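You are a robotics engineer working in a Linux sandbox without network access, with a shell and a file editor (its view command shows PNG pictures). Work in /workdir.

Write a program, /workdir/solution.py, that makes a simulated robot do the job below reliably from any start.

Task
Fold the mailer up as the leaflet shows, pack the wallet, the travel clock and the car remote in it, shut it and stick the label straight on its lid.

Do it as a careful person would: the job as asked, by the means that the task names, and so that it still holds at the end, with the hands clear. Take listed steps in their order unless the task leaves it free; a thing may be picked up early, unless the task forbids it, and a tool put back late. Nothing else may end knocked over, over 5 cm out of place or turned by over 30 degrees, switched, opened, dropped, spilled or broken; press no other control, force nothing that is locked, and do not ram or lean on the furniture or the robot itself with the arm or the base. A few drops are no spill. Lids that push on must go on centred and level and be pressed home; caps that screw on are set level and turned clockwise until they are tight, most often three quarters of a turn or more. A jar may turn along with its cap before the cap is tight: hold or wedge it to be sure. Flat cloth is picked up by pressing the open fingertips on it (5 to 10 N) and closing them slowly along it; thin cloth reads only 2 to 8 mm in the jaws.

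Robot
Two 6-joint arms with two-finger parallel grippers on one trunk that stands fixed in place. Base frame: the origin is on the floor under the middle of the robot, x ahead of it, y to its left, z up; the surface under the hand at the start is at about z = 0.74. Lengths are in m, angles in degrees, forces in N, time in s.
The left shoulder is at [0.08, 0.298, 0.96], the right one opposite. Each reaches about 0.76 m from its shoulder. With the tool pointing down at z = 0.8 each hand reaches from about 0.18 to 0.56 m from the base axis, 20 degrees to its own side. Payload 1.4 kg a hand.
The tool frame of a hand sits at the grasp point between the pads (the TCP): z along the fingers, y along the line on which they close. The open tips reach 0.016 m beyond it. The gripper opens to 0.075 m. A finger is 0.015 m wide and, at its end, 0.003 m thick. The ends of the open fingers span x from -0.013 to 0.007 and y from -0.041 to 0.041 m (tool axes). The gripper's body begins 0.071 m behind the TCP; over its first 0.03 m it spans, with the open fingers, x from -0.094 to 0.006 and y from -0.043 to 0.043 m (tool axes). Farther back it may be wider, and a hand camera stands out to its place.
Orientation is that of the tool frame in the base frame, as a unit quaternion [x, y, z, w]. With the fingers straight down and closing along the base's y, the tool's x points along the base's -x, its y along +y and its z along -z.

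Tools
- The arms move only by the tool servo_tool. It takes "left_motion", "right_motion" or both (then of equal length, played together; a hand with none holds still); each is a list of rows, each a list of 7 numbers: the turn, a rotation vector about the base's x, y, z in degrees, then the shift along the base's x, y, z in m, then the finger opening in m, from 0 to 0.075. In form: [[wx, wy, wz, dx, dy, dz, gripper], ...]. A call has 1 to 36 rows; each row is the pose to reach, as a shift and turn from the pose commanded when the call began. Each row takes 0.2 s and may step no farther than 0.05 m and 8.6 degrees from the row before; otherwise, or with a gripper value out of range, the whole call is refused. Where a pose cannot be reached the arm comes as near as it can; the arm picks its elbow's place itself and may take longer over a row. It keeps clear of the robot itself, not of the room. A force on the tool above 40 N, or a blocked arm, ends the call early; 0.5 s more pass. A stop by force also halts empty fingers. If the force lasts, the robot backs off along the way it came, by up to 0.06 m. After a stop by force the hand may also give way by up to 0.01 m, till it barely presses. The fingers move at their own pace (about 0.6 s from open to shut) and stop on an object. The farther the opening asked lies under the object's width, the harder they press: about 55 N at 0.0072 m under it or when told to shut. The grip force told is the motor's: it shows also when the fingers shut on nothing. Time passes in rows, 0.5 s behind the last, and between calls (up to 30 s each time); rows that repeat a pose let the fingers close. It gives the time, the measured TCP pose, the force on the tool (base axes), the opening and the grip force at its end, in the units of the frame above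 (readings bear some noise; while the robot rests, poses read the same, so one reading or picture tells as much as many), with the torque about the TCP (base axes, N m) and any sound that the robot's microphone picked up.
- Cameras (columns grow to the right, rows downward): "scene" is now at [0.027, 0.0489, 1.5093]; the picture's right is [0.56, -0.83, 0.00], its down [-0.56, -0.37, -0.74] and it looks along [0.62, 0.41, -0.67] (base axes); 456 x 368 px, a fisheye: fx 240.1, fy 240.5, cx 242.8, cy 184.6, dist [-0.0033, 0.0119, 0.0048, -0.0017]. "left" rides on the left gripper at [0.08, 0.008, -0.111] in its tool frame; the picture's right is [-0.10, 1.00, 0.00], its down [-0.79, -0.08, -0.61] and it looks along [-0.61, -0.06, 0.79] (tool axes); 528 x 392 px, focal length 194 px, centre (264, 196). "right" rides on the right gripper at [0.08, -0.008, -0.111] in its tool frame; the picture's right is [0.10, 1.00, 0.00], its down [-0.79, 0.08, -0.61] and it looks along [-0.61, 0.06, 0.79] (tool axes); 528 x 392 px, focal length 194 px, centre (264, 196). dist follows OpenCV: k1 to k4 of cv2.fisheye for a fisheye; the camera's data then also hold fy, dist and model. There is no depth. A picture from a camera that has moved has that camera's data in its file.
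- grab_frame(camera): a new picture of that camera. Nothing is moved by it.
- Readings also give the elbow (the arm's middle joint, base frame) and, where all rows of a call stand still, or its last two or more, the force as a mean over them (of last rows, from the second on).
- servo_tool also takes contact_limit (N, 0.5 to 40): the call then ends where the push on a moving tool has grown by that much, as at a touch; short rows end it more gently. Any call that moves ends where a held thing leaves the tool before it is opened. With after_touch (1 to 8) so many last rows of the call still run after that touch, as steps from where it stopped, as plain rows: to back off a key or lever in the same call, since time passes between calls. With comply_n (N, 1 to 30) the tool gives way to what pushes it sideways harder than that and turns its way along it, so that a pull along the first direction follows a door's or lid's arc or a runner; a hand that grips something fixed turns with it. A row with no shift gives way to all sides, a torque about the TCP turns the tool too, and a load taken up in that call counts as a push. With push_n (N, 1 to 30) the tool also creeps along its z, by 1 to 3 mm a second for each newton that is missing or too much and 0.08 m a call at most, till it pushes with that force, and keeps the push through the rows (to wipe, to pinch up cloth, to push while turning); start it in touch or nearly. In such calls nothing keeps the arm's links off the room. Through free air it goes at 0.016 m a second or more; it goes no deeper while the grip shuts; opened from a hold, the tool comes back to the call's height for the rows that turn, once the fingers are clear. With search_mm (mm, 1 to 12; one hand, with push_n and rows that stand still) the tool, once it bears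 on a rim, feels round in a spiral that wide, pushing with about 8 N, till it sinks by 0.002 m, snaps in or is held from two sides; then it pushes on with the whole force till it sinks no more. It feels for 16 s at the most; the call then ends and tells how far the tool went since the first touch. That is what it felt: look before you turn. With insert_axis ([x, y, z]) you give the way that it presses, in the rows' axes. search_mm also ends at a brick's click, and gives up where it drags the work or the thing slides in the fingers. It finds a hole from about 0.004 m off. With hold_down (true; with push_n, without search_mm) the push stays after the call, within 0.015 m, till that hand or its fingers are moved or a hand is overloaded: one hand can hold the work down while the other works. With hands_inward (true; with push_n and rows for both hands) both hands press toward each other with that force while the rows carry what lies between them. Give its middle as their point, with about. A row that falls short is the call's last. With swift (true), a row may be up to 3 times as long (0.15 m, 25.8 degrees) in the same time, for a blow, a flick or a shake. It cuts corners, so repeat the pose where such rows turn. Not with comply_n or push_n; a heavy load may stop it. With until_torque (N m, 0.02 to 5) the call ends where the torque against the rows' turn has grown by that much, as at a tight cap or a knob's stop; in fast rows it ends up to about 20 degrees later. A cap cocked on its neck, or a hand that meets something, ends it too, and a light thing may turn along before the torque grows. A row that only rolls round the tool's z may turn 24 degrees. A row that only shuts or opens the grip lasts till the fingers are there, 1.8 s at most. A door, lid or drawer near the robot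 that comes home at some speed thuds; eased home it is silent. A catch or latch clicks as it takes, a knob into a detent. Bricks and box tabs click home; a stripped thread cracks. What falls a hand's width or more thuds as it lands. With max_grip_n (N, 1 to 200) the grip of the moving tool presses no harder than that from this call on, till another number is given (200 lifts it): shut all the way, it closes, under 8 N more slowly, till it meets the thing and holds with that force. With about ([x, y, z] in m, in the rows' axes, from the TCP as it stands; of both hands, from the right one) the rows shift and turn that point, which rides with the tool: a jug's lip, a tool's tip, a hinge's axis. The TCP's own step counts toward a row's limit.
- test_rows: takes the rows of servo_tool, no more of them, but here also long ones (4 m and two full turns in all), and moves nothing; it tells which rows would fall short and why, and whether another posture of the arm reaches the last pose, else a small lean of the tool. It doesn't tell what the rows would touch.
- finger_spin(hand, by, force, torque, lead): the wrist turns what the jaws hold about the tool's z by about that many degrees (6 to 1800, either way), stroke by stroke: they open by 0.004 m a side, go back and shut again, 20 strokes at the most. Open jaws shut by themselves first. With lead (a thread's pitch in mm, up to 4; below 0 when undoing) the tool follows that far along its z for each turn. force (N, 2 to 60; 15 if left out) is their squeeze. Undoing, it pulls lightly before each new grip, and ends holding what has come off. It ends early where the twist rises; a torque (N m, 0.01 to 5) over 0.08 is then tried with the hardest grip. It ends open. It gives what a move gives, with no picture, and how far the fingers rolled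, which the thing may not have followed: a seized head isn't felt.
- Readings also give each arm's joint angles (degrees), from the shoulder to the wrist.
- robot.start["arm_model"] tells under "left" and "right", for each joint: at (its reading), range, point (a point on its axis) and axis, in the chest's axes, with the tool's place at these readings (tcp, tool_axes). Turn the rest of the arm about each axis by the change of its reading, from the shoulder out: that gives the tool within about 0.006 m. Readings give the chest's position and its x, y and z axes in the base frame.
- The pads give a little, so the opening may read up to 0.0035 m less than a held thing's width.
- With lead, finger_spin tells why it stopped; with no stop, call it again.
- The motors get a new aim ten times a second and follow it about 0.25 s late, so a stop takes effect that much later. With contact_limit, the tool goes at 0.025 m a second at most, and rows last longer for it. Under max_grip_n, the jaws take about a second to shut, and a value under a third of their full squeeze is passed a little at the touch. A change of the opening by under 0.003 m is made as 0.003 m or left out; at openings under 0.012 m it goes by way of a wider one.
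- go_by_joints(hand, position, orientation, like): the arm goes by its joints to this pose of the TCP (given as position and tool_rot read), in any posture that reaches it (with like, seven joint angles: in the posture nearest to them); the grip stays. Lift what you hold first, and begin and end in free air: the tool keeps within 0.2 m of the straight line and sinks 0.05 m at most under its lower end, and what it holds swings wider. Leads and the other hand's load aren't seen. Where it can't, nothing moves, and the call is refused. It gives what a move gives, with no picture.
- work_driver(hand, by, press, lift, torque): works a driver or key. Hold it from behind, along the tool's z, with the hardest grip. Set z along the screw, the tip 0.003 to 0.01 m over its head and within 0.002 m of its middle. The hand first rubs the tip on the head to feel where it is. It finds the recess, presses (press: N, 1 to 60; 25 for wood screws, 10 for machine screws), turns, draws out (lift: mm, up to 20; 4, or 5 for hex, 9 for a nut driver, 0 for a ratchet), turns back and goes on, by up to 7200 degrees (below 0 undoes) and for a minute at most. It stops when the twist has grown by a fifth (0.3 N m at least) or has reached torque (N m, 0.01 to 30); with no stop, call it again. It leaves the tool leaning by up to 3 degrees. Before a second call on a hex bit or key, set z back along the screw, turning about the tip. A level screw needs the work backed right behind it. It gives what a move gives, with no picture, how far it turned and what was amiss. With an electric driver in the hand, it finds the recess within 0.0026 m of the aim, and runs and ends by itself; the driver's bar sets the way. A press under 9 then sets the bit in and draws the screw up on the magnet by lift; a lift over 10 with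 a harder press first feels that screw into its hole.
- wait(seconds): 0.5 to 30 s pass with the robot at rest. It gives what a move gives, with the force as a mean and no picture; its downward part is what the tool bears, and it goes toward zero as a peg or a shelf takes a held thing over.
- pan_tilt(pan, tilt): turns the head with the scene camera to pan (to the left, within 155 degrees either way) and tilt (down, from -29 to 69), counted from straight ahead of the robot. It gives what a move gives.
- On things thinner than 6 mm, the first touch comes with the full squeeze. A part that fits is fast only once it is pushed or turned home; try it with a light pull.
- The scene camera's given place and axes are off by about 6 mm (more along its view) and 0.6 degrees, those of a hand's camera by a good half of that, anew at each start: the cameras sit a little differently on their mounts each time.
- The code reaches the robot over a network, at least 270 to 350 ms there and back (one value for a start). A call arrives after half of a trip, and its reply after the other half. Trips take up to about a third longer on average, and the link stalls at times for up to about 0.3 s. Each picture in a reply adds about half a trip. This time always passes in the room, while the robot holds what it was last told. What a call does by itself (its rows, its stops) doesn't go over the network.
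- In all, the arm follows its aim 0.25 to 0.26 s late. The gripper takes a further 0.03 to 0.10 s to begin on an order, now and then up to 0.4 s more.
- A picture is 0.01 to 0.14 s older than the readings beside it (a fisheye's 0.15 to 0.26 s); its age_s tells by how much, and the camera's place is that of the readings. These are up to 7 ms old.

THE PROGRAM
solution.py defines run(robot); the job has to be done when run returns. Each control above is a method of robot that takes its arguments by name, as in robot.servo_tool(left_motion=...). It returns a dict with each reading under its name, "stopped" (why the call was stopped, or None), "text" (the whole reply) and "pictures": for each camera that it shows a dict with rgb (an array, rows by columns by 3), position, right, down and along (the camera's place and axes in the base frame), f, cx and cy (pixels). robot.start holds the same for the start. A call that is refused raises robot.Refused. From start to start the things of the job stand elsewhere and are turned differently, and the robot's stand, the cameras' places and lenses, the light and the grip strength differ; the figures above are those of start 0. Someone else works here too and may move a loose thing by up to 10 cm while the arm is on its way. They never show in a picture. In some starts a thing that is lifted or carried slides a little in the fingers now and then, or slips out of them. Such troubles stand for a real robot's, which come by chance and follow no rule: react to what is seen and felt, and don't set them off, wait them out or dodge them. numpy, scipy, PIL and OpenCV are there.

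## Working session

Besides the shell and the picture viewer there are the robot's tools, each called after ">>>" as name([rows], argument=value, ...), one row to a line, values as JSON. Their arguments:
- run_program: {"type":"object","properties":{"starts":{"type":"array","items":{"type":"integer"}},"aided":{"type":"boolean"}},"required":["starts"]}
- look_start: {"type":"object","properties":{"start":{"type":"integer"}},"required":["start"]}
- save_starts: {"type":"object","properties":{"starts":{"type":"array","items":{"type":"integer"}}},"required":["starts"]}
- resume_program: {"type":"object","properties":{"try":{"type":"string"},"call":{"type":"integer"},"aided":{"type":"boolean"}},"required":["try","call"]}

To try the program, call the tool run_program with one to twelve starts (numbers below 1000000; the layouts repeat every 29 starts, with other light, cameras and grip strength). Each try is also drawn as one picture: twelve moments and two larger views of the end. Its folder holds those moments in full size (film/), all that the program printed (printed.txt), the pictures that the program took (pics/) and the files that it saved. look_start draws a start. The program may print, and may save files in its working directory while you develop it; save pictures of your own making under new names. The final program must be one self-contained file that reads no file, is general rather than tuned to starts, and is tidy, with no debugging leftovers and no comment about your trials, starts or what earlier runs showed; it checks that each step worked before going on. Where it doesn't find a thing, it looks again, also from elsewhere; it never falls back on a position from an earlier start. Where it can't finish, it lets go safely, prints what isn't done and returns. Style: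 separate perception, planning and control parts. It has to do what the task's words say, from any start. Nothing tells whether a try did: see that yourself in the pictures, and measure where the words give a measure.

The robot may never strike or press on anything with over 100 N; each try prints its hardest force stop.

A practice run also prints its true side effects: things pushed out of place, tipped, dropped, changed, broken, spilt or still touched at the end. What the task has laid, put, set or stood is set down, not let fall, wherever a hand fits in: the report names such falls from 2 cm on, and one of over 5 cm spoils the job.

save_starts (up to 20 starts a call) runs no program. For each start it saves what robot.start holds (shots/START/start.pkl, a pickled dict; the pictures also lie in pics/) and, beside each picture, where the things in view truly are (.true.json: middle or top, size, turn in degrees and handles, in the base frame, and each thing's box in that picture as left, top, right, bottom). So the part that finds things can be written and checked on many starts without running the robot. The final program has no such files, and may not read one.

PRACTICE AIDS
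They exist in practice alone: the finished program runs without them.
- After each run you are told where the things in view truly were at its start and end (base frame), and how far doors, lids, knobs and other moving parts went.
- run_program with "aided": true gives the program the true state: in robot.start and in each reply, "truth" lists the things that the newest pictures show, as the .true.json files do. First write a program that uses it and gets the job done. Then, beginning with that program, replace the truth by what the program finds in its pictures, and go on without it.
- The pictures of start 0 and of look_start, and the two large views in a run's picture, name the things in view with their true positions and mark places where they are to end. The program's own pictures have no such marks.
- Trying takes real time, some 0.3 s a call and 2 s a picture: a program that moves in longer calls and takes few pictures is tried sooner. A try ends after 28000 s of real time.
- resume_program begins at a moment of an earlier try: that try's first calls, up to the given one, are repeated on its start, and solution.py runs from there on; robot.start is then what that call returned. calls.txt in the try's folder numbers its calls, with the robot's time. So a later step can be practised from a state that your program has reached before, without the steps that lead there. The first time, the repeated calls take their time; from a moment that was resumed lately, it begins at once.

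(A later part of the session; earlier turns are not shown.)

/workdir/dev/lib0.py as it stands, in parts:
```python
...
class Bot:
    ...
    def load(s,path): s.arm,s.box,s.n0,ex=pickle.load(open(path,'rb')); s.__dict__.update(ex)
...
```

```bash
cd /workdir; cat dev/lib2.py dev/lib3.py dev/lib5.py dev/lib6.py; cat dev/t7.py; python dev/t7.py
```

```text
"""experiment library: box-frame waypoints"""
from lib1 import *
import lib1, lib0
def solve(s,p,R,F=None,pt=(0,0,0.016)):
    B=mat(D(s.x[12:15])); a,m=ik(s.h,B.T@(np.asarray(p)-s.b0-s.x[15:18]/1000)+s.b0,B.T@R)
    a=a-D(s.x[:6]); a=a-SAG*grav(s.h,a)
    if F is not None:
        t,T,P,A=chain(s.h,a); tau=(np.cross(t+T@np.array(getattr(s,'pt',pt))-P,F)*A).sum(1); a=a+tau*(1/STIFF+SAG)
    return a,m
lib0.Arm.solve=solve
def cs(a): return np.cos(D(a)),np.sin(D(a))
class Bot(lib1.Bot):
    def T(s,p,tilt,az,yaw,g=0,F=(0,0,0),side=0,px=0,s_=0):
        """waypoint: fingertip (side 0: between the fingers, +-1: that finger's inner corner) at box point p"""
        pt=(px/1000,side*g/2000,0.016-s_/1000); return s.tip(None,p,tilt,az,yaw,pt)+(g/1000,s.Fb(F),pt)
    def lpath(s,h,way,v=0.01,w=6,g=None):
        A=s.arm[h]; out=[]
        for wp in way:
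            if len(wp)>4: A.pt=wp[4]
            out+=super().lpath(h,[wp],v,w,g)
        return out
    def goto(s,**k):
        s.play({{'l':'left','r':'right'}[h]:s.jpath({'l':'left','r':'right'}[h],*w[:3]) for h,w in k.items()},1)
    def move(s,v=0.01,hold=2,**k):
        s.play({{'l':'left','r':'right'}[h]:s.lpath({'l':'left','r':'right'}[h],w,v) for h,w in k.items()},hold)
    def st(s,tag='',hands='lr'):
        o=[]
        for h in SIDE:
            if h[0] in hands: o+=[h[0],s.where(h,getattr(s.arm[h],'pt',(0,0,0.016))).round().astype(int),(rz(s.box[2]).T@s.last.get(h+'_mean force',s.last[h+'_contact_force'])).round().astype(int)]
        m=[(s.B(np.array(t['centre'])).round().astype(int),round(t['yaw']-np.degrees(s.box[2])),t['tilt']) for t in s.last.get('truth',[]) if t['name']=='mailer']
        print(tag,*o,' '.join('%s=%.0f'%kv for kv in sorted(s.ang().items()) if abs(kv[1])>0.6),*(m[0] if m else ()),*[str(v) for k,v in s.last.items() if 'sound' in k or 'heard' in k])
    def look(s,*c):
        for k in c or ('scene',): s.pic({'l':'left','r':'right'}.get(k,k))
    def retrue(s):
        for t in s.last.get('truth',[]):
            if t['name']=='mailer': s.box=np.array([*t['centre'][:2],D(t['yaw'])])
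from lib2 import *
import lib2, lib0, geo
from geo import ori, frames, on, fmt
DRY=[None]
class Bot(lib2.Bot):
    exp=None; skip=()
    def __init__(s,robot):
        if robot is not None: return super().__init__(robot)
        s.r=type('R',(),{'dump':lambda s:0,'log':[]})(); s.worst={}
    def load(s,path):
        super().load(path)
        if DRY[0] is not None:
            old=s.box.copy(); s.box=np.array([*DRY[0][:2],D(DRY[0][2])]); M=rz(s.box[2]-old[2]); sh=lambda p: M@(p-[*old[:2],0])+[*s.box[:2],0]
            for h,A in s.arm.items():
                if A.goal[0][2]<0.97 and abs(A.goal[0][1])<0.3: A.goal=(sh(A.goal[0]),M@A.goal[1]); A.des=A.cmd=A.solve(*A.goal)[0]
    def P(s,p,R,g=0,F=(0,0,0),side=0,d=0,px=0):
        pt=np.array((px/1000,side*g/2000,0.016-d/1000)); R=rz(s.box[2]+np.pi/2)@R
        return s.W(p)-R@pt,R,g/1000,s.Fb(F),pt
    def tr(s,name='mailer'):
        for t in s.last.get('truth',[]):
            if t['name']==name: return t
    def play(s,paths,hold=1,**kw):
        if DRY[0] is None: return super().play(paths,hold,**kw)
        S=geo.Scene([*s.box[:2],np.degrees(s.box[2])]); n=max(map(len,paths.values()))
        def put(k,v): s.worst[k]=min(s.worst.get(k,(1e9,)),v)
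        for i in sorted({*range(0,n,3),n-1}):
            A={}
            for h,v in paths.items(): it=v[min(i,len(v)-1)]; s.arm[h].cmd,s.arm[h].g=it[:2]; s.arm[h].des=it[2] if len(it)>2 else it[0]
            for h in SIDE:
                a=s.arm[h].cmd; A[h]=dict(h=h,a=a,parts=geo.armparts(h,a,s.arm[h].g))
                if h not in paths: continue
                lim=np.minimum(a-LO,HI-a); put(h[0]+'m',(np.degrees(lim.min()),'J%d'%(lim.argmin()+1))); put(h[0]+'p',geo.plat(A[h]))
                d=np.linalg.norm(fk(h,a)[0]-fk(h,s.arm[h].des)[0])*1000; put(h[0]+'o',(140-d,'offset'))
                if a[2]<D(30): put(h[0]+'e',(np.degrees(a[2])-14,'far'))
            put('aa',geo.pair(A['left']['parts'],A['right']['parts']))
            if s.exp is not None:
                F=s.exp(i/max(1,n-1)) if callable(s.exp) else s.exp; F=F if 'base' in F else frames(F)
                for h in SIDE:
                    p,R=s.arm[h].pose(getattr(s.arm[h],'des',s.arm[h].cmd)); a=ik(h,p,R)[0]
                    put(h[0]+'b',S.vsbox(dict(h=h,a=a,parts=geo.armparts(h,a,s.arm[h].g),tip=p+R@[0,0,0.016]),F,s.skip,28))
    def st(s,tag='',hands='lr'):
        if DRY[0] is None: return super().st(tag,hands)
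        o=[k+'='+fmt(v) for k,v in s.worst.items() if v[0]<{'a':20,'m':6,'e':8,'p':10,'b':8,'o':10}[k[1]]]; s.worst={}
        if o: print('  ',tag,*o)
    def look(s,*c):
        if DRY[0] is None: super().look(*c)
    def save(s,n):
        if DRY[0] is None: super().save(n)
    def retrue(s):
        if DRY[0] is None: super().retrue()
from lib4 import *
import lib0, lib1, lib2, lib3
def solve(s,p,R,F=None):
    B=mat(D(s.x[12:15])); a,m=ik(s.h,B.T@(np.asarray(p)-s.b0-s.x[15:18]/1000)+s.b0,B.T@R)
    a=a-D(s.x[:6]); a=a-SAG*grav(s.h,a)
    if F is not None:
        t,T,P,A=chain(s.h,a); tau=((np.cross(t+T@np.array(getattr(s,'pt',(0,0,0.016)))-P,F[:3])+F[3:])*A).sum(1); a=a+tau*(1/STIFF+SAG)
    return a,m
lib0.Arm.solve=solve
def lpath(s,h,way,v=0.01,w=6,g=None):
    A=s.arm[h]; out=[]; g=A.g if g is None else g; six=lambda F: np.r_[F,np.zeros(6-len(F))]
    for wp in way:
        p,R,g,F,A.pt=wp; F0=six(getattr(A,'F',np.zeros(3))); A.F=F=six(F); p0,R0=A.goal; d=rv(R@R0.T); pt=np.array(A.pt); c0,c=p0+R0@pt,p+R@pt
        n=max(1,int(np.ceil(max(np.linalg.norm(p-p0)/v,np.linalg.norm(d)/D(w),np.linalg.norm((F-F0)*[1,1,1,10,10,10])/2.5)-1e-6)))
        for i in range(1,n+1):
            Ri=mat(d*i/n)@R0; pi=c0+(c-c0)*i/n-Ri@pt; a,m=A.solve(pi,Ri,F0+(F-F0)*i/n); out.append((a,g,A.solve(pi,Ri)[0]))
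            if m<0: raise RuntimeError('UNREACHABLE %s %s %s'%(h,p,np.degrees(a).round()))
        A.goal=(p,R)
    return out
Bot.lpath=lpath
def heel(S,x,z,g,f=0,lam=0,psi=0,fx=0,P=0,fw=44,y=-32):
    """palm on the roll; lam, psi swing the tips outward; P: outward push of the inner fingertip, borne by the palm"""
    R=rz(D(-psi))@ry(D(-lam))@bo(fw,0,0); w=list(Q(S,[x,y,z],R,g,(-fx,0,-f),d=76,px=8))
    w[3]=np.r_[w[3],np.cross(w[1]@[-0.008,0,0.073],S.b.Fb([S.s*P,0,0]))]; return w
def reanchor(b):
    if DRY[0] is not None: return
    for h,A in b.arm.items():
        A.des=A.cmd=ik(h,np.array(b.last[h+'_position']),Rot.from_quat(b.last[h+'_tool_rot']).as_matrix())[0]; A.goal=A.pose(A.cmd); A.F=np.zeros(3)
BOX=dict(fw=90,bw=90,**{k+n:90 for k in 'rl' for n in('ow','wt','iw','fe','be')})
def tpin(S,g,f=0,up=0,a=0,x=30,r=30,ln=20,fy=0):
    c,s=cs(a); r=r+up; return Q(S,[x,49-r*s,167.5+r*c],rotx(a)@bo(0,ln,90),g,(0,fy,-f),d=0)
def wing(S,a,f=1,r=48,v=55,off=0,yaw=-90):
    F=f*I(a,[0,15,160],[0,3.5,3]); R=bo(0,I(a,[0,160],[50,60]),yaw,I(a,[0,40,160],[10,0,-45]))
    return push(S,'rlw',dict(bw=90,rlw=a),np.array([87+r,120+v]),R,F,off)
def foldwing(S,top=160):
    b=S.b; w=S.n['w']; st=dict(BOX,**getattr(b,'k_st',{})); b.exp=st; b.skip=(w+'lw','tf')
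    S.goto(w=S.P([200,90,200],0,45,-60)); S.move(0.02,w=[wing(S,0,0,r=90,off=20),wing(S,0,0,off=12)],hold=0); b.st('at wing','')
    for a0,a1 in((0,40),(40,100),(100,top)):
        sweep(b,w+'lw',a0,a1,**st); S.move(0.006,w=[wing(S,a) for a in range(a0+5,a1+1,5)]); b.st('w%d'%a1,'lr')
    b.exp=None; S.move(w=[wing(S,a,0) for a in range(top-10,79,-10)]+[wing(S,80,0,off=20),wing(S,80,0,off=70,v=100)]); b.st('rest','')
    b.k_st={**getattr(b,'k_st',{}),w+'lw':95}
def tpin(S,g,f=0,up=0,a=0,x=45,r=32,ln=50,fy=0):
    c,s=cs(a); r=r+up; return Q(S,[x+up,49-r*s,167.5+r*c],rotx(a)@bo(0,ln,90),g,(0,fy,-f),d=0)
def wing(S,a,f=1,r=48,v=55,off=0):
    F=f*I(a,[0,15,160],[0,3.5,3]); x=[0,40,100,160]; R=bo(0,I(a,x,[42,48,52,65]),30,I(a,x,[-22,-25,-30,-50]))
    return push(S,'rlw',dict(bw=90,rlw=a),np.array([87+r,120+v]),R,F,off)
def holdtuck(S,f=8):
    S.goto(w=S.P([190,20,240],0,50,60,head=-20)); S.goto(w=tpin(S,30,up=50)); S.move(w=[tpin(S,30)],hold=0); S.move(w=[tpin(S,0)],hold=4); S.move(w=[tpin(S,0,f)]); S.b.st('tuck',S.n['w'])
def droptuck(S):
    S.move(w=[tpin(S,0)]); S.move(w=[tpin(S,30)],hold=3); S.move(0.02,w=[tpin(S,30,up=50)],hold=0)
def foldwing(S,top=160):
    b=S.b; w=S.n['w']; st=dict(BOX,**getattr(b,'k_st',{})); b.exp=st; b.skip=(w+'lw','tf')
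    S.goto(w=S.P([210,70,170],0,45,30,head=-25)); S.move(0.02,w=[wing(S,0,0,r=90,off=20),wing(S,0,0,off=12)],hold=0); b.st('at wing','')
    for a0,a1 in((0,40),(40,100),(100,top)):
        sweep(b,w+'lw',a0,a1,**st); S.move(0.006,w=[wing(S,a) for a in range(a0+5,a1+1,5)]); b.st('w%d'%a1,'lr')
    b.exp=None; S.move(w=[wing(S,a,0) for a in range(top-10,79,-10)]+[wing(S,80,0,off=20),wing(S,80,0,off=70,v=120)]); b.st('rest','')
    b.k_st={**getattr(b,'k_st',{}),w+'lw':95}
def lidpts(phi,beta,rt,rl):
    A=np.array([49,72.5])+95*np.array(cs(phi+90))
    return A+rt*np.array(cs(phi+beta+90))+1.5*np.array(cs(phi+beta)),A-rl*np.array(cs(phi+90))+1.5*np.array(cs(phi))
def vtip(S,P,fwd,g,F=(0,0),side=1,ln=25,x=0): return Q(S,[x,*P],rotx(fwd)@bo(0,ln,90),g,(0,*F),side=side,d=0,px=5)
def vpush(S,phi,beta,f=1,off=0):
    P,_=lidpts(phi,beta,I(beta,[35,100],[48,37]),0); n=f*I(beta,[35,80],[1,7]); P=P+[I(beta,[60,100],[3,0]),off]
    return vtip(S,P,I(beta,[60,115],[0,-8]),75,(n*I(beta,[35,70,115],[-0.4,0.15,0.25]),-n),ln=35)
def vhold(S,phi,beta=125,rt=35,f=4,dg=0):
    P,B=lidpts(phi,beta,rt,rt-3); d=B-P; return vtip(S,P,np.degrees(np.arctan2(d[1],d[0])),np.hypot(*d)+dg,(0,-f),ln=I(phi,[20,50],[35,25]))
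def lidpush(S,phi,fwd=0,g=60,f=5,rl=32): return vtip(S,lidpts(phi,0,0,rl)[1],fwd,g,(0,-f),side=-1)
def vpush(S,phi,beta,f=1,off=0):
    P,_=lidpts(phi,beta,I(beta,[35,100],[48,37]),0); n=f*I(beta,[35,80],[1,7]); P=P+[I(beta,[60,100],[3,0]),off]
    return vtip(S,P,I(beta,[60,115],[0,-8]),75,(n*I(beta,[35,70,115],[-0.4,0.15,0.25]),-n),ln=I(beta,[35,100],[52,38]))
def tfork(S,beta,f=1,phi=4,r=36,x=45):
    P,_=lidpts(phi,beta,r,0)
    return Q(S,[x,*P],rotx(min(beta+phi,65))@bo(0,50,90),I(beta,[60,110],[3,40]),(0,1.5*f,-9*f),side=-1,d=0)
def vpush(S,phi,beta,f=1,off=0):
    P,_=lidpts(phi,beta,I(beta,[50,100],[45,37]),0); n=f*I(beta,[50,80],[2,8]); P=P+[0,off]
    return vtip(S,P,I(beta,[60,115],[0,-8]),75,(n*0.2,-n),ln=I(beta,[35,100],[52,42]))
def wpin(S,g,f=0,up=0,aw=82,u=38,v=42,fw=52,fy=0):
    c,s=cs(aw); R=rz(D(90-aw))@bo(fw,0,0)
    return Q(S,np.array([87+u*c,49-u*s,72.5+v])-up*R[:,2],R,g,(0,fy,-f),d=0)
def wpin(S,g,f=0,up=0,aw=76,u=42,v=52,fw=55,fy=0):
    c,s=cs(aw); R=rz(D(90-aw))@bo(fw,0,0)
    return Q(S,np.array([87+u*c,49-u*s,72.5+v])-up*R[:,2],R,g,(0,fy,-f),d=0)
def tfork(S,beta,f=1,phi=2,r=36,x=45):
    P,_=lidpts(phi,beta,r,0); c,s=cs(beta)
    return Q(S,[x,*P],rotx(min(beta+phi,65))@bo(0,50,90),I(beta,[60,110],[3,40]),(0,-4*f*c,-8.5*f*s),side=-1,d=0)
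def vhold(S,phi,beta=125,rt=35,f=4,dg=0):
    P,B=lidpts(phi,beta,rt,rt-3); d=B-P; return vtip(S,P,np.degrees(np.arctan2(d[1],d[0])),np.hypot(*d)+dg,(0,-f*I(phi,[5,25],[0.3,1])),ln=I(phi,[5,50],[55,28]))
def vpush(S,phi,beta,f=1,off=0,r=47):
    P,_=lidpts(phi,beta,r,0); n=f*I(beta,[38,70],[1,7.5]); P=P+[I(beta,[50,90],[2,0]),off]; c,s=cs(beta)
    return vtip(S,P,I(beta,[60,115],[0,-8]),75,(-0.6*n*c,-n*max(s,0.9)),ln=I(beta,[35,100],[52,48]))
def vhold(S,phi,beta=125,rt=45,f=4,dg=0,n=0):
    P,B=lidpts(phi,beta,rt,rt-12); d=B-P; return vtip(S,P,np.degrees(np.arctan2(d[1],d[0])),np.hypot(*d)+dg,(0.3*n,-n-f*I(phi,[5,25],[0.3,1])),ln=I(phi,[5,50],[50,28]))
def vpush(S,phi,beta,f=1,off=0,r=42):
    P,_=lidpts(phi,beta,r,0); n=f*I(beta,[38,70],[1,6]); c,s=cs(beta); P=P+[I(beta,[50,90],[2,0]),0]+off*np.array([c,s])
    return vtip(S,P,I(beta,[60,115],[0,-8]),75,(-0.6*n*c,-n*max(s,0.9)),ln=I(beta,[35,100],[52,48]))
def vhold(S,phi,beta=138,rt=38,f=4,dg=0,n=0):
    P,B=lidpts(phi,beta,rt,rt-3); d=B-P; return vtip(S,P,np.degrees(np.arctan2(d[1],d[0])),np.hypot(*d)+dg,(0.3*n,-n-f*I(phi,[5,25],[0.3,1])),ln=I(phi,[5,50],[50,28]))
def lidpush(S,phi,fwd=0,g=60,f=5,rl=35): return vtip(S,lidpts(phi,0,0,rl)[1],fwd,g,(0,-f),side=-1)
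def actual(b,h):
    """true place of the working point, with the links' give under the load that the command's offset implies"""
    A=b.arm[h]; q=b.q(h); tau=(A.cmd-A.sg*LAG-q)*STIFF; p,R=A.pose(q-SAG*tau); return p+R@A.pt
def trim(b,h,wp,axes=(0,1,2),n=3,tol=2,fmax=12,gain=0.8):
    """corrects the force that goes with the waypoint till the point is there"""
    wp=list(wp); A=b.arm[h]; M=rz(b.box[2])[:,list(axes)]
    for i in range(n if DRY[0] is None else 0):
        e=M.T@(wp[0]+wp[1]@wp[4]-actual(b,h))
        if np.linalg.norm(e)<tol/1000: break
        t,T,P,Ax=chain(h,A.des); J=np.cross(Ax,t+T@wp[4]-P)@M; C=J.T@(J*(1/STIFF+SAG)[:,None])
        F=wp[3]+gain*M@np.linalg.solve(C,e); wp[3]=F*min(1,fmax/np.linalg.norm(F)); b.move(hold=2,**{h[0]:[wp]})
    return rz(b.box[2]).T@wp[3]
def vpush(S,phi,beta,f=1,off=0,r=42):
    P,_=lidpts(phi,beta,r,0); n=f*I(beta,[38,70],[1,5.5]); c,s=cs(beta); P=P+[I(beta,[50,90],[2,0]),0]+off*np.array([c,s])
    return vtip(S,P,I(beta,[60,115],[0,-8]),75,(-0.8*n*c,-n*s),ln=I(beta,[35,100],[52,48]))
def vhold(S,phi,beta=122,rt=34,f=4,dg=0,n=0,up=0):
    P,B=lidpts(phi,beta,rt,rt-12); d=B-P; return vtip(S,P+[0,up],np.degrees(np.arctan2(d[1],d[0])),np.hypot(*d)+dg,(0.3*n,-n-f*I(phi,[0,20],[0,1])),ln=I(phi,[5,50],[48,28]))
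def lidpush(S,phi,fwd=0,g=60,f=5,rl=24): return vtip(S,lidpts(phi,0,0,rl)[1],fwd,g,(0,-f),side=-1)
def lpin(S,g,back=0,up=0,ln=68,hd=-35,x=19,y=-22,z=75.3):
    R=bo(0,ln,0,hd); u=R[:,2]*[1,1,0]; u/=np.linalg.norm(u)
    return Q(S,np.array([x,y,z+up-3*np.cos(D(ln))])-back*u,R,g,d=0)
def lpin(S,g,back=0,up=0,fw=45,yaw=90,x=0,y=-24,z=75.3):
    R=bo(fw,0,yaw)
    return Q(S,np.array([x,y-back,z+up]),R,g,d=0)
from lib5 import *
def prise2(S,N=6,pk=48,top=130):
    b=S.b; w=S.n['w']
    E=lambda x,z,n=0,d=0: S.P([x,-22,z],10,10,0,25,(-n,0,-d),-1,5)
    H=lambda x,z,F=(0,0,0): S.H(x,-15,z,F,10,-42,0)
    S.goto(w=E(256,60)); S.goto(h=H(80,50))
    def A(a,r=148.2,k=1):
        c,s=cs(a); n=k*I(a,[25,48],[N,N-1.5]); f=k*min(0.9,a*0.06)
        return S.P([98+r*c,-22,0.5+r*s],10,I(a,[0,60],[10,20]),0,25,(-n*c-f*s,0,f*c-n*s),-1,5)
    S.move(h=[H(80,3),H(80,3,[2,0,-14])],w=[E(256,10),E(256,1),E(256,1,0,1.5)],hold=0)
    S.move(0.003,w=[E(249,0,2,1.5),E(246,0,4,3)],hold=0)
    S.move(h=[H(80,3,[N-4,0,-10-N])],w=[E(246,0,N,3)])
    for a0,a1 in((0,16),(16,32),(32,pk)):
        S.move(0.006,w=[A(a) for a in range(a0+4,a1+1,4)]); b.st('s%d'%a1,w)
    def U(a,r=76,deep=18,f=0):
        c,s=cs(a); return S.P([170+r*c,-22,0.5+r*s],10,I(a,[40,70,130],[33,25,32]),0,I(a,[60,100],[40,25]),(-f*s,0,f*c),-1,5,deep)
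    S.move(0.015,w=[A(pk,k=0),A(pk-12,170,0),S.P([254,-22,50],10,8,0,40,side=-1,px=5),S.P([254,-22,6],10,8,0,40,side=-1,px=5),S.P([240,-22,6],10,14,0,40,side=-1,px=5)]); b.st('rest',w)
    S.move(0.006,w=[U(20,deep=20),U(28,f=1)],h=[H(80,3),H(80,40)]); b.st('under',w); b.look(w)
    S.move(h=[H(138,40),H(138,3),H(138,3,[0,0,-12])]); b.st('held',w)
    for a0,a1 in((28,36),(36,44),(44,60)):
        S.move(0.004,w=[U(a,f=2) for a in range(a0+4,a1+1,4)]); b.st('p%d'%a1,w)
    S.move(0.006,w=[U(a,I(a,[60,85],[76,60]),I(a,[60,85],[18,0]),2) for a in range(65,top+1,5)]); b.st('peak',w)
    S.move(w=[U(a,60,0) for a in range(top-10,69,-10)]+[U(65,115,0)]); b.st('rest','')
    S.move(h=[H(138,3),H(138,60)],w=[S.P([240,-22,110],10,10,0,25)]); b.st('free','')
import sys; sys.path.insert(0,'/workdir/dev')
from lib1 import *; from view import *; import util
ims=[]
for s in range(29):
    T=util.truth(s); st=util.load(s); im=np.ascontiguousarray(util.topview(st['pictures']['scene'],x0=0.0,x1=1.0,y0=-0.75,y1=0.75,res=0.005))
    px=lambda p:(np.array([(0.75-p[...,1])/0.005,(1.0-p[...,0])/0.005]).T*16).astype(np.int32)
    o=[]
    for n,sz,col in (('wallet',(92,56),(255,0,0)),('travel clock',(72,50),(0,255,0)),('car remote',(78,34),(255,255,255)),('label feeder',(120,118),(255,0,255)),('label',(62,70),(255,255,0))):
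        if n in T:
            t=T[n]; P=np.array([[1,1,0],[1,-1,0],[-1,-1,0],[-1,1,0]])*[sz[0]/2000,sz[1]/2000,0]@rz(D(t['yaw'])).T+t['centre']; cv2.polylines(im,[px(P)],True,col,1,cv2.LINE_AA,4); o.append('%s %.2f %.2f %4d'%(n.split()[-1][:3],*t['centre'][:2],t['yaw']))
    t=T['mailer']; H=np.array([p for p in ff.HALF if p]); H=np.r_[H,H[::-1]*[-1,1]]; P=np.c_[H/1000,np.zeros(len(H))]@rz(D(t['yaw'])).T+t['centre']; cv2.polylines(im,[px(P)],True,(255,160,0),1,cv2.LINE_AA,4)
    cv2.line(im,(0,172),(300,172),(0,255,255)); cv2.line(im,(0,120),(300,120),(90,90,90)); cv2.line(im,(150,0),(150,200),(90,90,90))
    ims.append(im); print(s,'box %.2f %.2f %4d'%(*t['centre'][:2],t['yaw']),*o,sep=' | ')
sheet(ims,'/workdir/v/a.png',5,1.2,list(range(29)))
print(T['label'],T['label feeder'],T.keys())
0 | box 0.41 0.15   22 | wal 0.37 0.54  -57 | clo 0.54 0.52  -55 | rem 0.41 -0.11   50 | fee 0.49 -0.23  -90 | lab 0.44 -0.23  -90
1 | box 0.45 0.01 -132 | wal 0.36 0.34   89 | clo 0.30 0.17   55 | rem 0.41 -0.28   38 | lab 0.35 -0.43  -96
2 | box 0.38 -0.07  -39 | wal 0.31 0.39   -1 | clo 0.52 0.28    6 | rem 0.26 -0.52  117 | fee 0.51 -0.44  -96 | lab 0.46 -0.44  -96
3 | box 0.45 -0.03  -96 | wal 0.26 0.14  173 | clo 0.27 0.35  132 | rem 0.36 -0.31  -38 | fee 0.37 -0.48 -105 | lab 0.33 -0.47 -105
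4 | box 0.42 0.05  -88 | wal 0.52 0.45  -65 | clo 0.35 0.42   59 | rem 0.62 -0.16 -148 | lab 0.57 -0.28 -111
5 | box 0.32 0.00 -100 | wal 0.36 0.36  103 | clo 0.50 0.35  -82 | rem 0.57 -0.24   64 | fee 0.44 -0.43  -80 | lab 0.39 -0.44  -80
6 | box 0.42 0.17   79 | wal 0.37 0.44  -65 | clo 0.53 0.55    0 | rem 0.35 -0.23 -124 | lab 0.58 -0.20 -108
7 | box 0.26 0.12 -111 | wal 0.24 0.49   13 | clo 0.44 0.46   -3 | rem 0.38 -0.25    9 | lab 0.51 -0.17  -53
8 | box 0.55 0.13  106 | wal 0.49 0.42  128 | clo 0.61 0.42 -116 | rem 0.49 -0.43  -71 | lab 0.65 -0.34  -76
9 | box 0.45 0.13 -113 | wal 0.49 0.51  -95 | rem 0.48 -0.15  127 | lab 0.70 -0.30  -85
10 | box 0.25 0.03  -95 | wal 0.55 0.19  -36 | clo 0.42 0.30   70 | rem 0.63 -0.19  124 | fee 0.46 -0.45  -55 | lab 0.42 -0.48  -55
11 | box 0.39 0.00  -81 | wal 0.40 0.49  153 | clo 0.33 0.33   50 | rem 0.54 -0.20   34 | fee 0.42 -0.37 -106 | lab 0.38 -0.35 -106
12 | box 0.39 0.19  -98 | wal 0.46 0.49  -46 | clo 0.61 0.61  142 | rem 0.65 -0.07 -148 | fee 0.57 -0.25  -95 | lab 0.52 -0.25  -95
13 | box 0.46 0.05  -88 | wal 0.49 0.46  -73 | clo 0.69 0.40 -104 | rem 0.73 -0.08    8 | fee 0.54 -0.33  -71 | lab 0.50 -0.34  -71
14 | box 0.24 -0.05  -95 | wal 0.43 0.17   71 | clo 0.52 0.32 -165 | rem 0.40 -0.30   11 | lab 0.52 -0.36  -98
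15 | box 0.35 0.01  -93 | wal 0.24 0.21 -102 | clo 0.32 0.44 -124 | rem 0.22 -0.34   77 | lab 0.51 -0.27  -85
16 | box 0.41 0.09  -86 | wal 0.63 0.44   55 | clo 0.52 0.36  -49 | rem 0.75 -0.09  118 | lab 0.55 -0.31  -91
17 | box 0.30 0.03  -88 | wal 0.48 0.28   39 | clo 0.34 0.45  133 | rem 0.38 -0.31 -167 | lab 0.54 -0.19 -105
18 | box 0.21 0.17  -82 | wal 0.34 0.56 -147 | clo 0.36 0.43  148 | rem 0.24 -0.20  115 | fee 0.43 -0.28  -89 | lab 0.38 -0.28  -89
19 | box 0.38 0.05  -81 | wal 0.55 0.34 -153 | clo 0.51 0.45  123 | rem 0.54 -0.14   -5 | fee 0.44 -0.33  -87 | lab 0.39 -0.33  -87
20 | box 0.43 0.17  -84 | wal 0.55 0.39   -3 | clo 0.63 0.58  -27 | rem 0.38 -0.13 -120 | lab 0.56 -0.14 -106
21 | box 0.47 0.10  -88 | wal 0.32 0.35  119 | clo 0.51 0.48  170 | rem 0.39 -0.24   50 | lab 0.57 -0.33  -94
22 | box 0.43 0.08 -119 | wal 0.29 0.39   62 | clo 0.41 0.42   62 | rem 0.27 -0.22  132 | lab 0.57 -0.32  -54
23 | box 0.38 0.20  -90 | wal 0.33 0.57    2 | clo 0.48 0.48   43 | rem 0.24 -0.16   33 | lab 0.47 -0.27  -67
24 | box 0.37 0.12 -120 | wal 0.51 0.49  130 | clo 0.59 0.37   86 | rem 0.57 -0.09   52 | lab 0.61 -0.21 -125
25 | box 0.50 0.10   -3 | wal 0.36 0.41   67 | clo 0.50 0.56  -80 | rem 0.46 -0.11   41 | fee 0.50 -0.39  -92 | lab 0.46 -0.39  -92
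26 | box 0.46 0.09 -136 | wal 0.37 0.34   91 | clo 0.46 0.41  -40 | rem 0.38 -0.20  -41
27 | box 0.39 0.13 -117 | wal 0.44 0.48 -125 | clo 0.58 0.39  -90 | rem 0.66 -0.06 -139 | fee 0.63 -0.25 -101 | lab 0.58 -0.24 -101
28 | box 0.34 0.06 -127 | wal 0.56 0.19  -97 | clo 0.41 0.38   45 | rem 0.40 -0.26 -104 | lab 0.54 -0.42 -120Traceback (most recent call last):
  File "/workdir/dev/t7.py", line 15, in <module>
    print(T['label'],T['label feeder'],T.keys())
                     ~^^^^^^^^^^^^^^^^
KeyError: 'label feeder'
```

View /workdir/v/a.png

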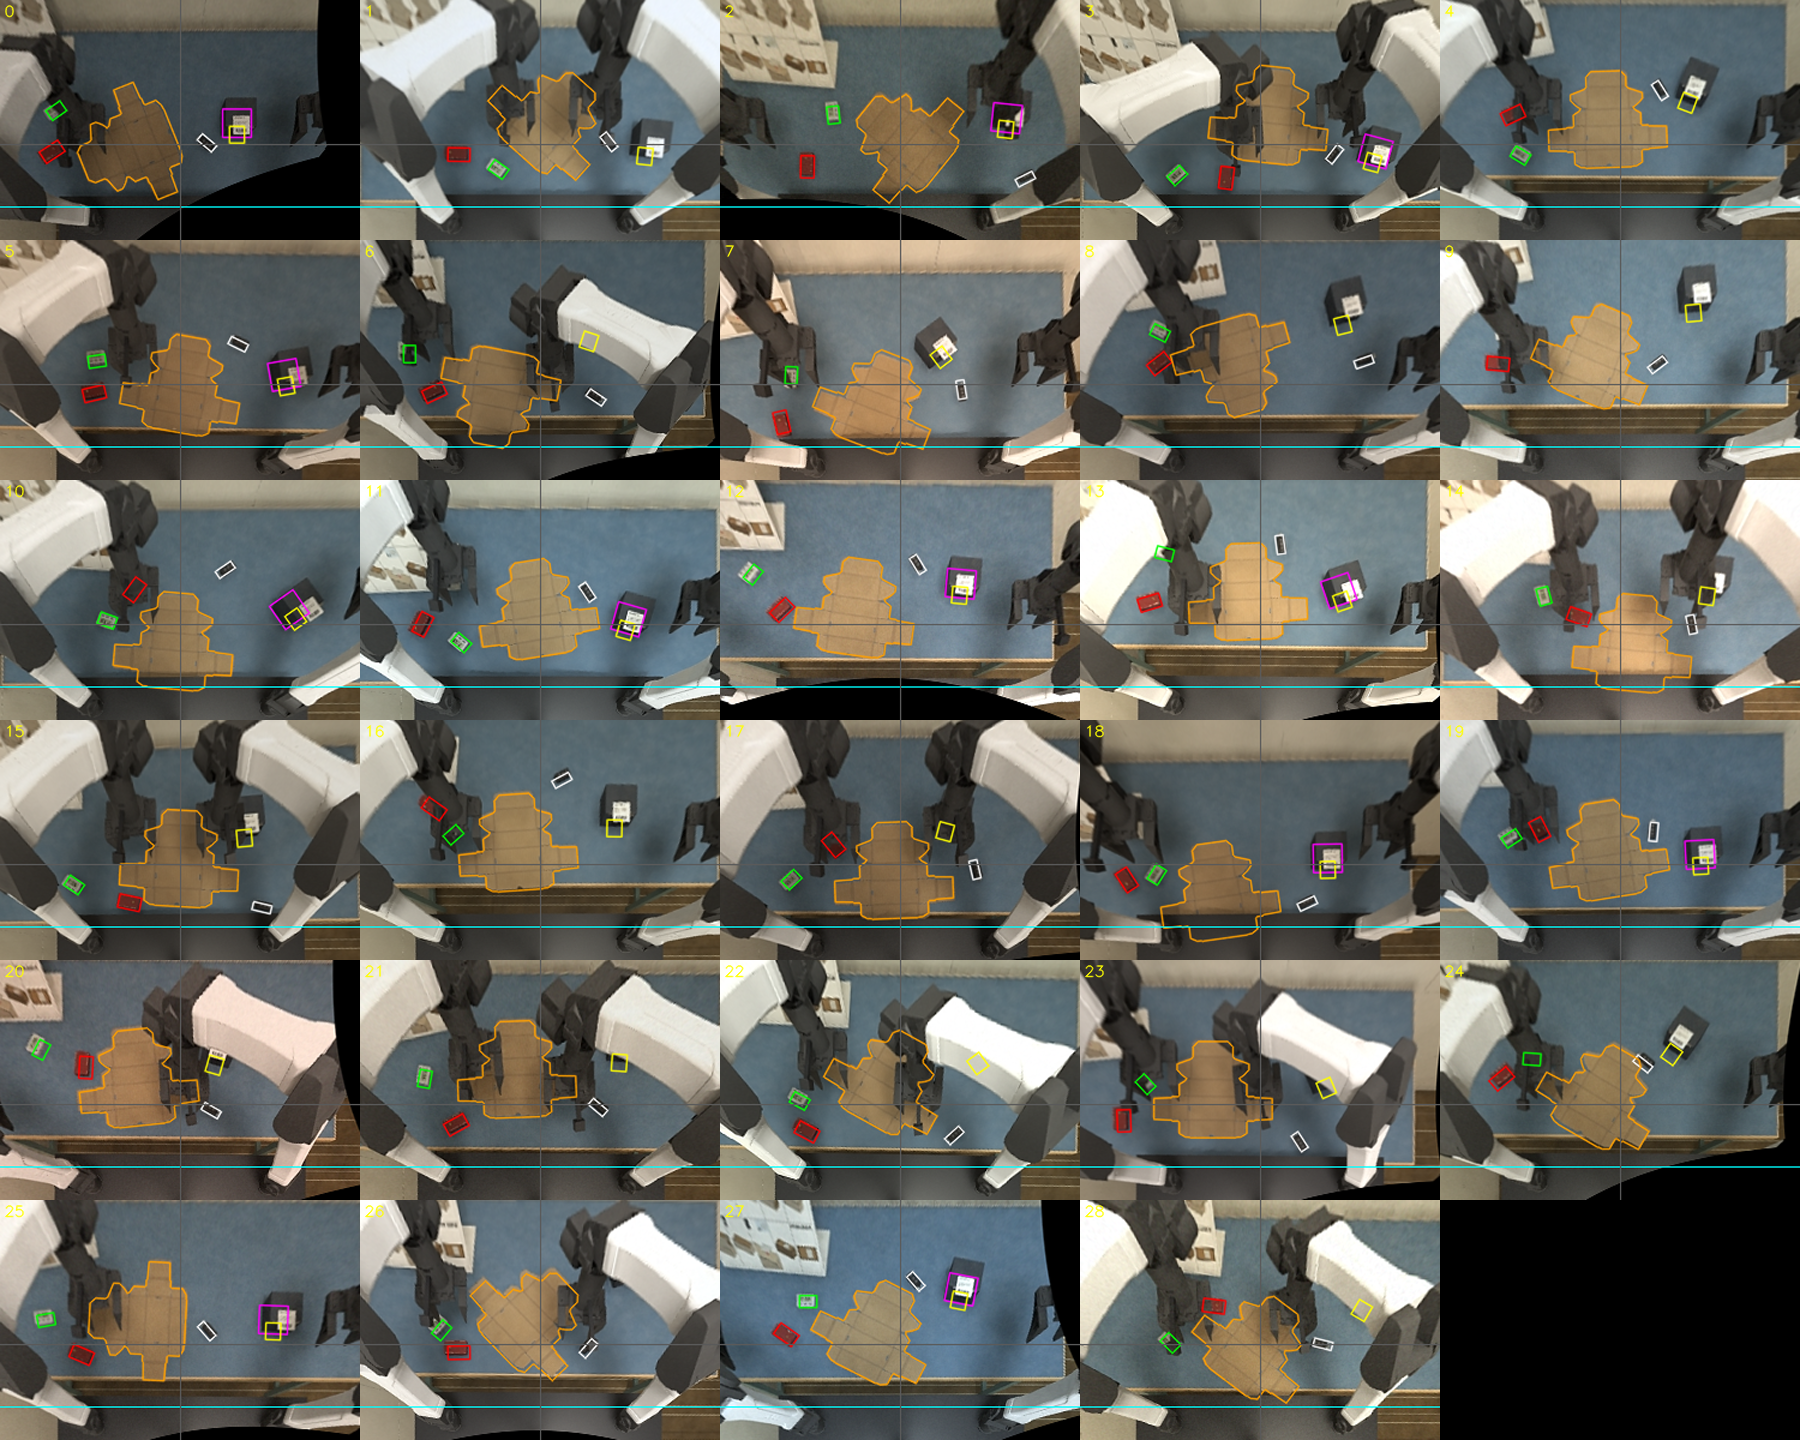

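```bash
cd /workdir; cat solution.py; ls runs | tail -8; python - <<'E'
import pickle,json
s=pickle.load(open('shots/11/start.pkl','rb'))
for k,v in s.items():
    if k=='pictures':
        for c,p in v.items(): print(c,{a:(b if a!='rgb' else b.shape) for a,b in p.items()})
    elif k!='arm_model': print(k,v if k!='text' else '...')
print(json.dumps(json.load(open('shots/11/pics/000_scene.true.json')))[:2500])
E
```

```text
import sys; sys.path.insert(0,'/workdir/dev')
from lib6 import *
def run(robot):
    b=Bot(robot); b.load('/workdir/runs/005_start11/cal.pkl'); R,L=Side(b,1),Side(b,-1)
    try:
        prise2(R); b.retrue(); b.goto(l=L.P([100,0,140],10,0,0)); b.goto(l=L.P([256,0,100],10,0,0)); b.goto(r=R.P([100,0,160],10,0,0)); b.st('swap','')
        prise2(L,pk=40); b.retrue(); b.goto(r=R.P([60,0,150],10,20,0)); b.goto(r=R.P([240,0,130],0,30,0,30)); b.st('both',''); b.save('iw')
    finally: b.r.dump()
088_start11
089_start11
090_start11
091_start11
092_start11
093_start11
094_start11
095_start11
stopped None
text ...
time_s 0.0
left_position [0.3637, 0.2244, 0.9554]
left_tool_rot [0.0, 1.0, -0.003, -0.002]
left_contact_force [-0.2, 0.3, 0.2]
left_ft_torque [0.0, 0.0, 0.01]
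left_width 0.075
left_gripper_force 0.0
left_joint angles [12.1, 18.8, 0.0, 88.3, 73.1, 89.7, 12.2]
left_elbow [0.163, 0.278, 1.21]
right_position [0.2761, -0.4418, 0.9545]
right_tool_rot [0.0, 1.0, -0.004, -0.004]
right_contact_force [-0.2, -0.1, -0.6]
right_ft_torque [-0.03, 0.02, 0.02]
right_width 0.075
right_gripper_force 0.1
right_joint angles [-28.3, 5.7, 0.0, 104.6, 69.9, 90.6, -28.3]
right_elbow [0.101, -0.3219, 1.2229]
chest position [-0.0001, 0.0002, 0.96]
chest axes [[1.0, 0.0, 0.0], [0.0, 1.0, 0.0], [0.0, 0.0, 1.0]]
head pan, tilt [-4.3, 58.5]
scene {'position': array([ 0.0252, -0.0054,  1.4863]), 'right': array([-0.0754, -0.9972,  0.    ]), 'down': array([-0.8501,  0.0643, -0.5227]), 'along': array([ 0.5212, -0.0394, -0.8525]), 'f': 240.1, 'cx': 242.8, 'cy': 184.6, 'fy': 240.5, 'dist': array([-0.0033,  0.0119,  0.0048, -0.0017]), 'model': 'fisheye', 'age_s': 0.222, 'rgb': (368, 456, 3)}
right {'position': array([ 0.1961, -0.4476,  1.0666]), 'right': array([-0.0991,  0.995 , -0.0089]), 'down': array([0.7905, 0.0841, 0.6066]), 'along': array([ 0.6044,  0.0531, -0.795 ]), 'f': 194.4, 'cx': 264.0, 'cy': 196.0, 'age_s': 0.131, 'rgb': (392, 528, 3)}
left {'position': array([0.2835, 0.2321, 1.0669]), 'right': array([ 0.0965,  0.9953, -0.0063]), 'down': array([ 0.7892, -0.0726,  0.6098]), 'along': array([ 0.6064, -0.0637, -0.7926]), 'f': 194.4, 'cx': 264.0, 'cy': 196.0, 'age_s': 0.111, 'rgb': (392, 528, 3)}
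{"time_s": 0.0, "things": [{"name": "mailer", "centre": [0.388, 0.004, 0.741], "size": [0.196, 0.098, 0.003], "yaw": -81.0, "tilt": 0, "foot_top_z": [0.74, 0.743], "box": [201, 192, 262, 229]}, {"name": "wallet", "centre": [0.401, 0.49, 0.748], "size": [0.092, 0.056, 0.016], "yaw": 153.0, "tilt": 0, "foot_top_z": [0.74, 0.756], "box": [92, 199, 116, 226]}, {"name": "mailer inside", "top": [0.392, 0.005, 0.743], "size": [0.152, 0.071], "yaw": -81.0}, {"name": "travel clock", "centre": [0.325, 0.33, 0.748], "size": [0.072, 0.05, 0.016], "yaw": 50.0, "tilt": 0, "foot_top_z": [0.74, 0.756], "box": [126, 219, 151, 242]}, {"name": "car remote", "centre": [0.535, -0.195, 0.748], "size": [0.078, 0.034, 0.016], "yaw": 34.0, "tilt": 0, "foot_top_z": [0.74, 0.756], "box": [273, 163, 291, 180]}, {"name": "label", "centre": [0.376, -0.354, 0.815], "size": [0.062, 0.07, 0.0], "yaw": -106.0, "tilt": 0, "foot_top_z": [0.815, 0.816], "box": [329, 185, 347, 206]}, {"name": "mailer left inner wall", "centre": [0.355, 0.213, 0.741], "handles": [[0.35, 0.24, 0.741]], "moves": "turns", "axis": [0.99, 0.16, 0.0], "pivot": [0.36, 0.178, 0.741], "now": -0.0, "shut_open": [90.0, 0.0], "box": [160, 208, 182, 236]}, {"name": "mailer left wall top", "centre": [0.361, 0.175, 0.741], "moves": "turns", "axis": [0.99, 0.16, 0.0], "pivot": [0.361, 0.172, 0.741], "now": -0.0, "shut_open": [90.0, 0.0], "box": [179, 207, 184, 232]}, {"name": "mailer left outer wall", "centre": [0.367, 0.137, 0.741], "moves": "turns", "axis": [0.99, 0.16, 0.0], "pivot": [0.372, 0.102, 0.741], "now": -0.0, "shut_open": [90.0, 0.0], "box": [181, 202, 205, 234]}, {"name": "label feeder", "centre": [0.422, -0.367, 0.777], "size": [0.12, 0.118, 0.075], "yaw": -106.0, "tilt": 0, "foot_top_z": [0.74, 0.815], "box": [315, 167, 353,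 210]}, {"name": "mailer left back ear", "centre": [0.451, 0.133, 0.741], "handles": [[0.445, 0.147, 0.741]], "moves": "turns", "axis": [0.99, 0.16, 0.0], "pivot": [0.457, 0.112, 0.741], "now": 0.0, "shut_open": [90.0, 0.0], "box": [187, 186, 202, 205]}, {"name": "mailer left front ear", "centre": [0.288, 0.107, 0.741], "handles": [[0.289, 0.122, 0.741]], "moves": "turns", "axis": [0.99, 0.16, 0.0], "pivot": [0.289, 0.085, 0.741], "now": -0.0, "shut_open": [90.0, 0.0], "box": [193, 229, 209, 250]}, {"name": "mailer left lid wing", "centre": [0.534, 0.142, 0.741], "handles": [[0.538, 0.171, 0.741]], "moves": "turns", "axis": [0.99, 0.16, 0.0], "pivot": [0.538, 0.116, 0.741], "now": 0.0, "shut
```

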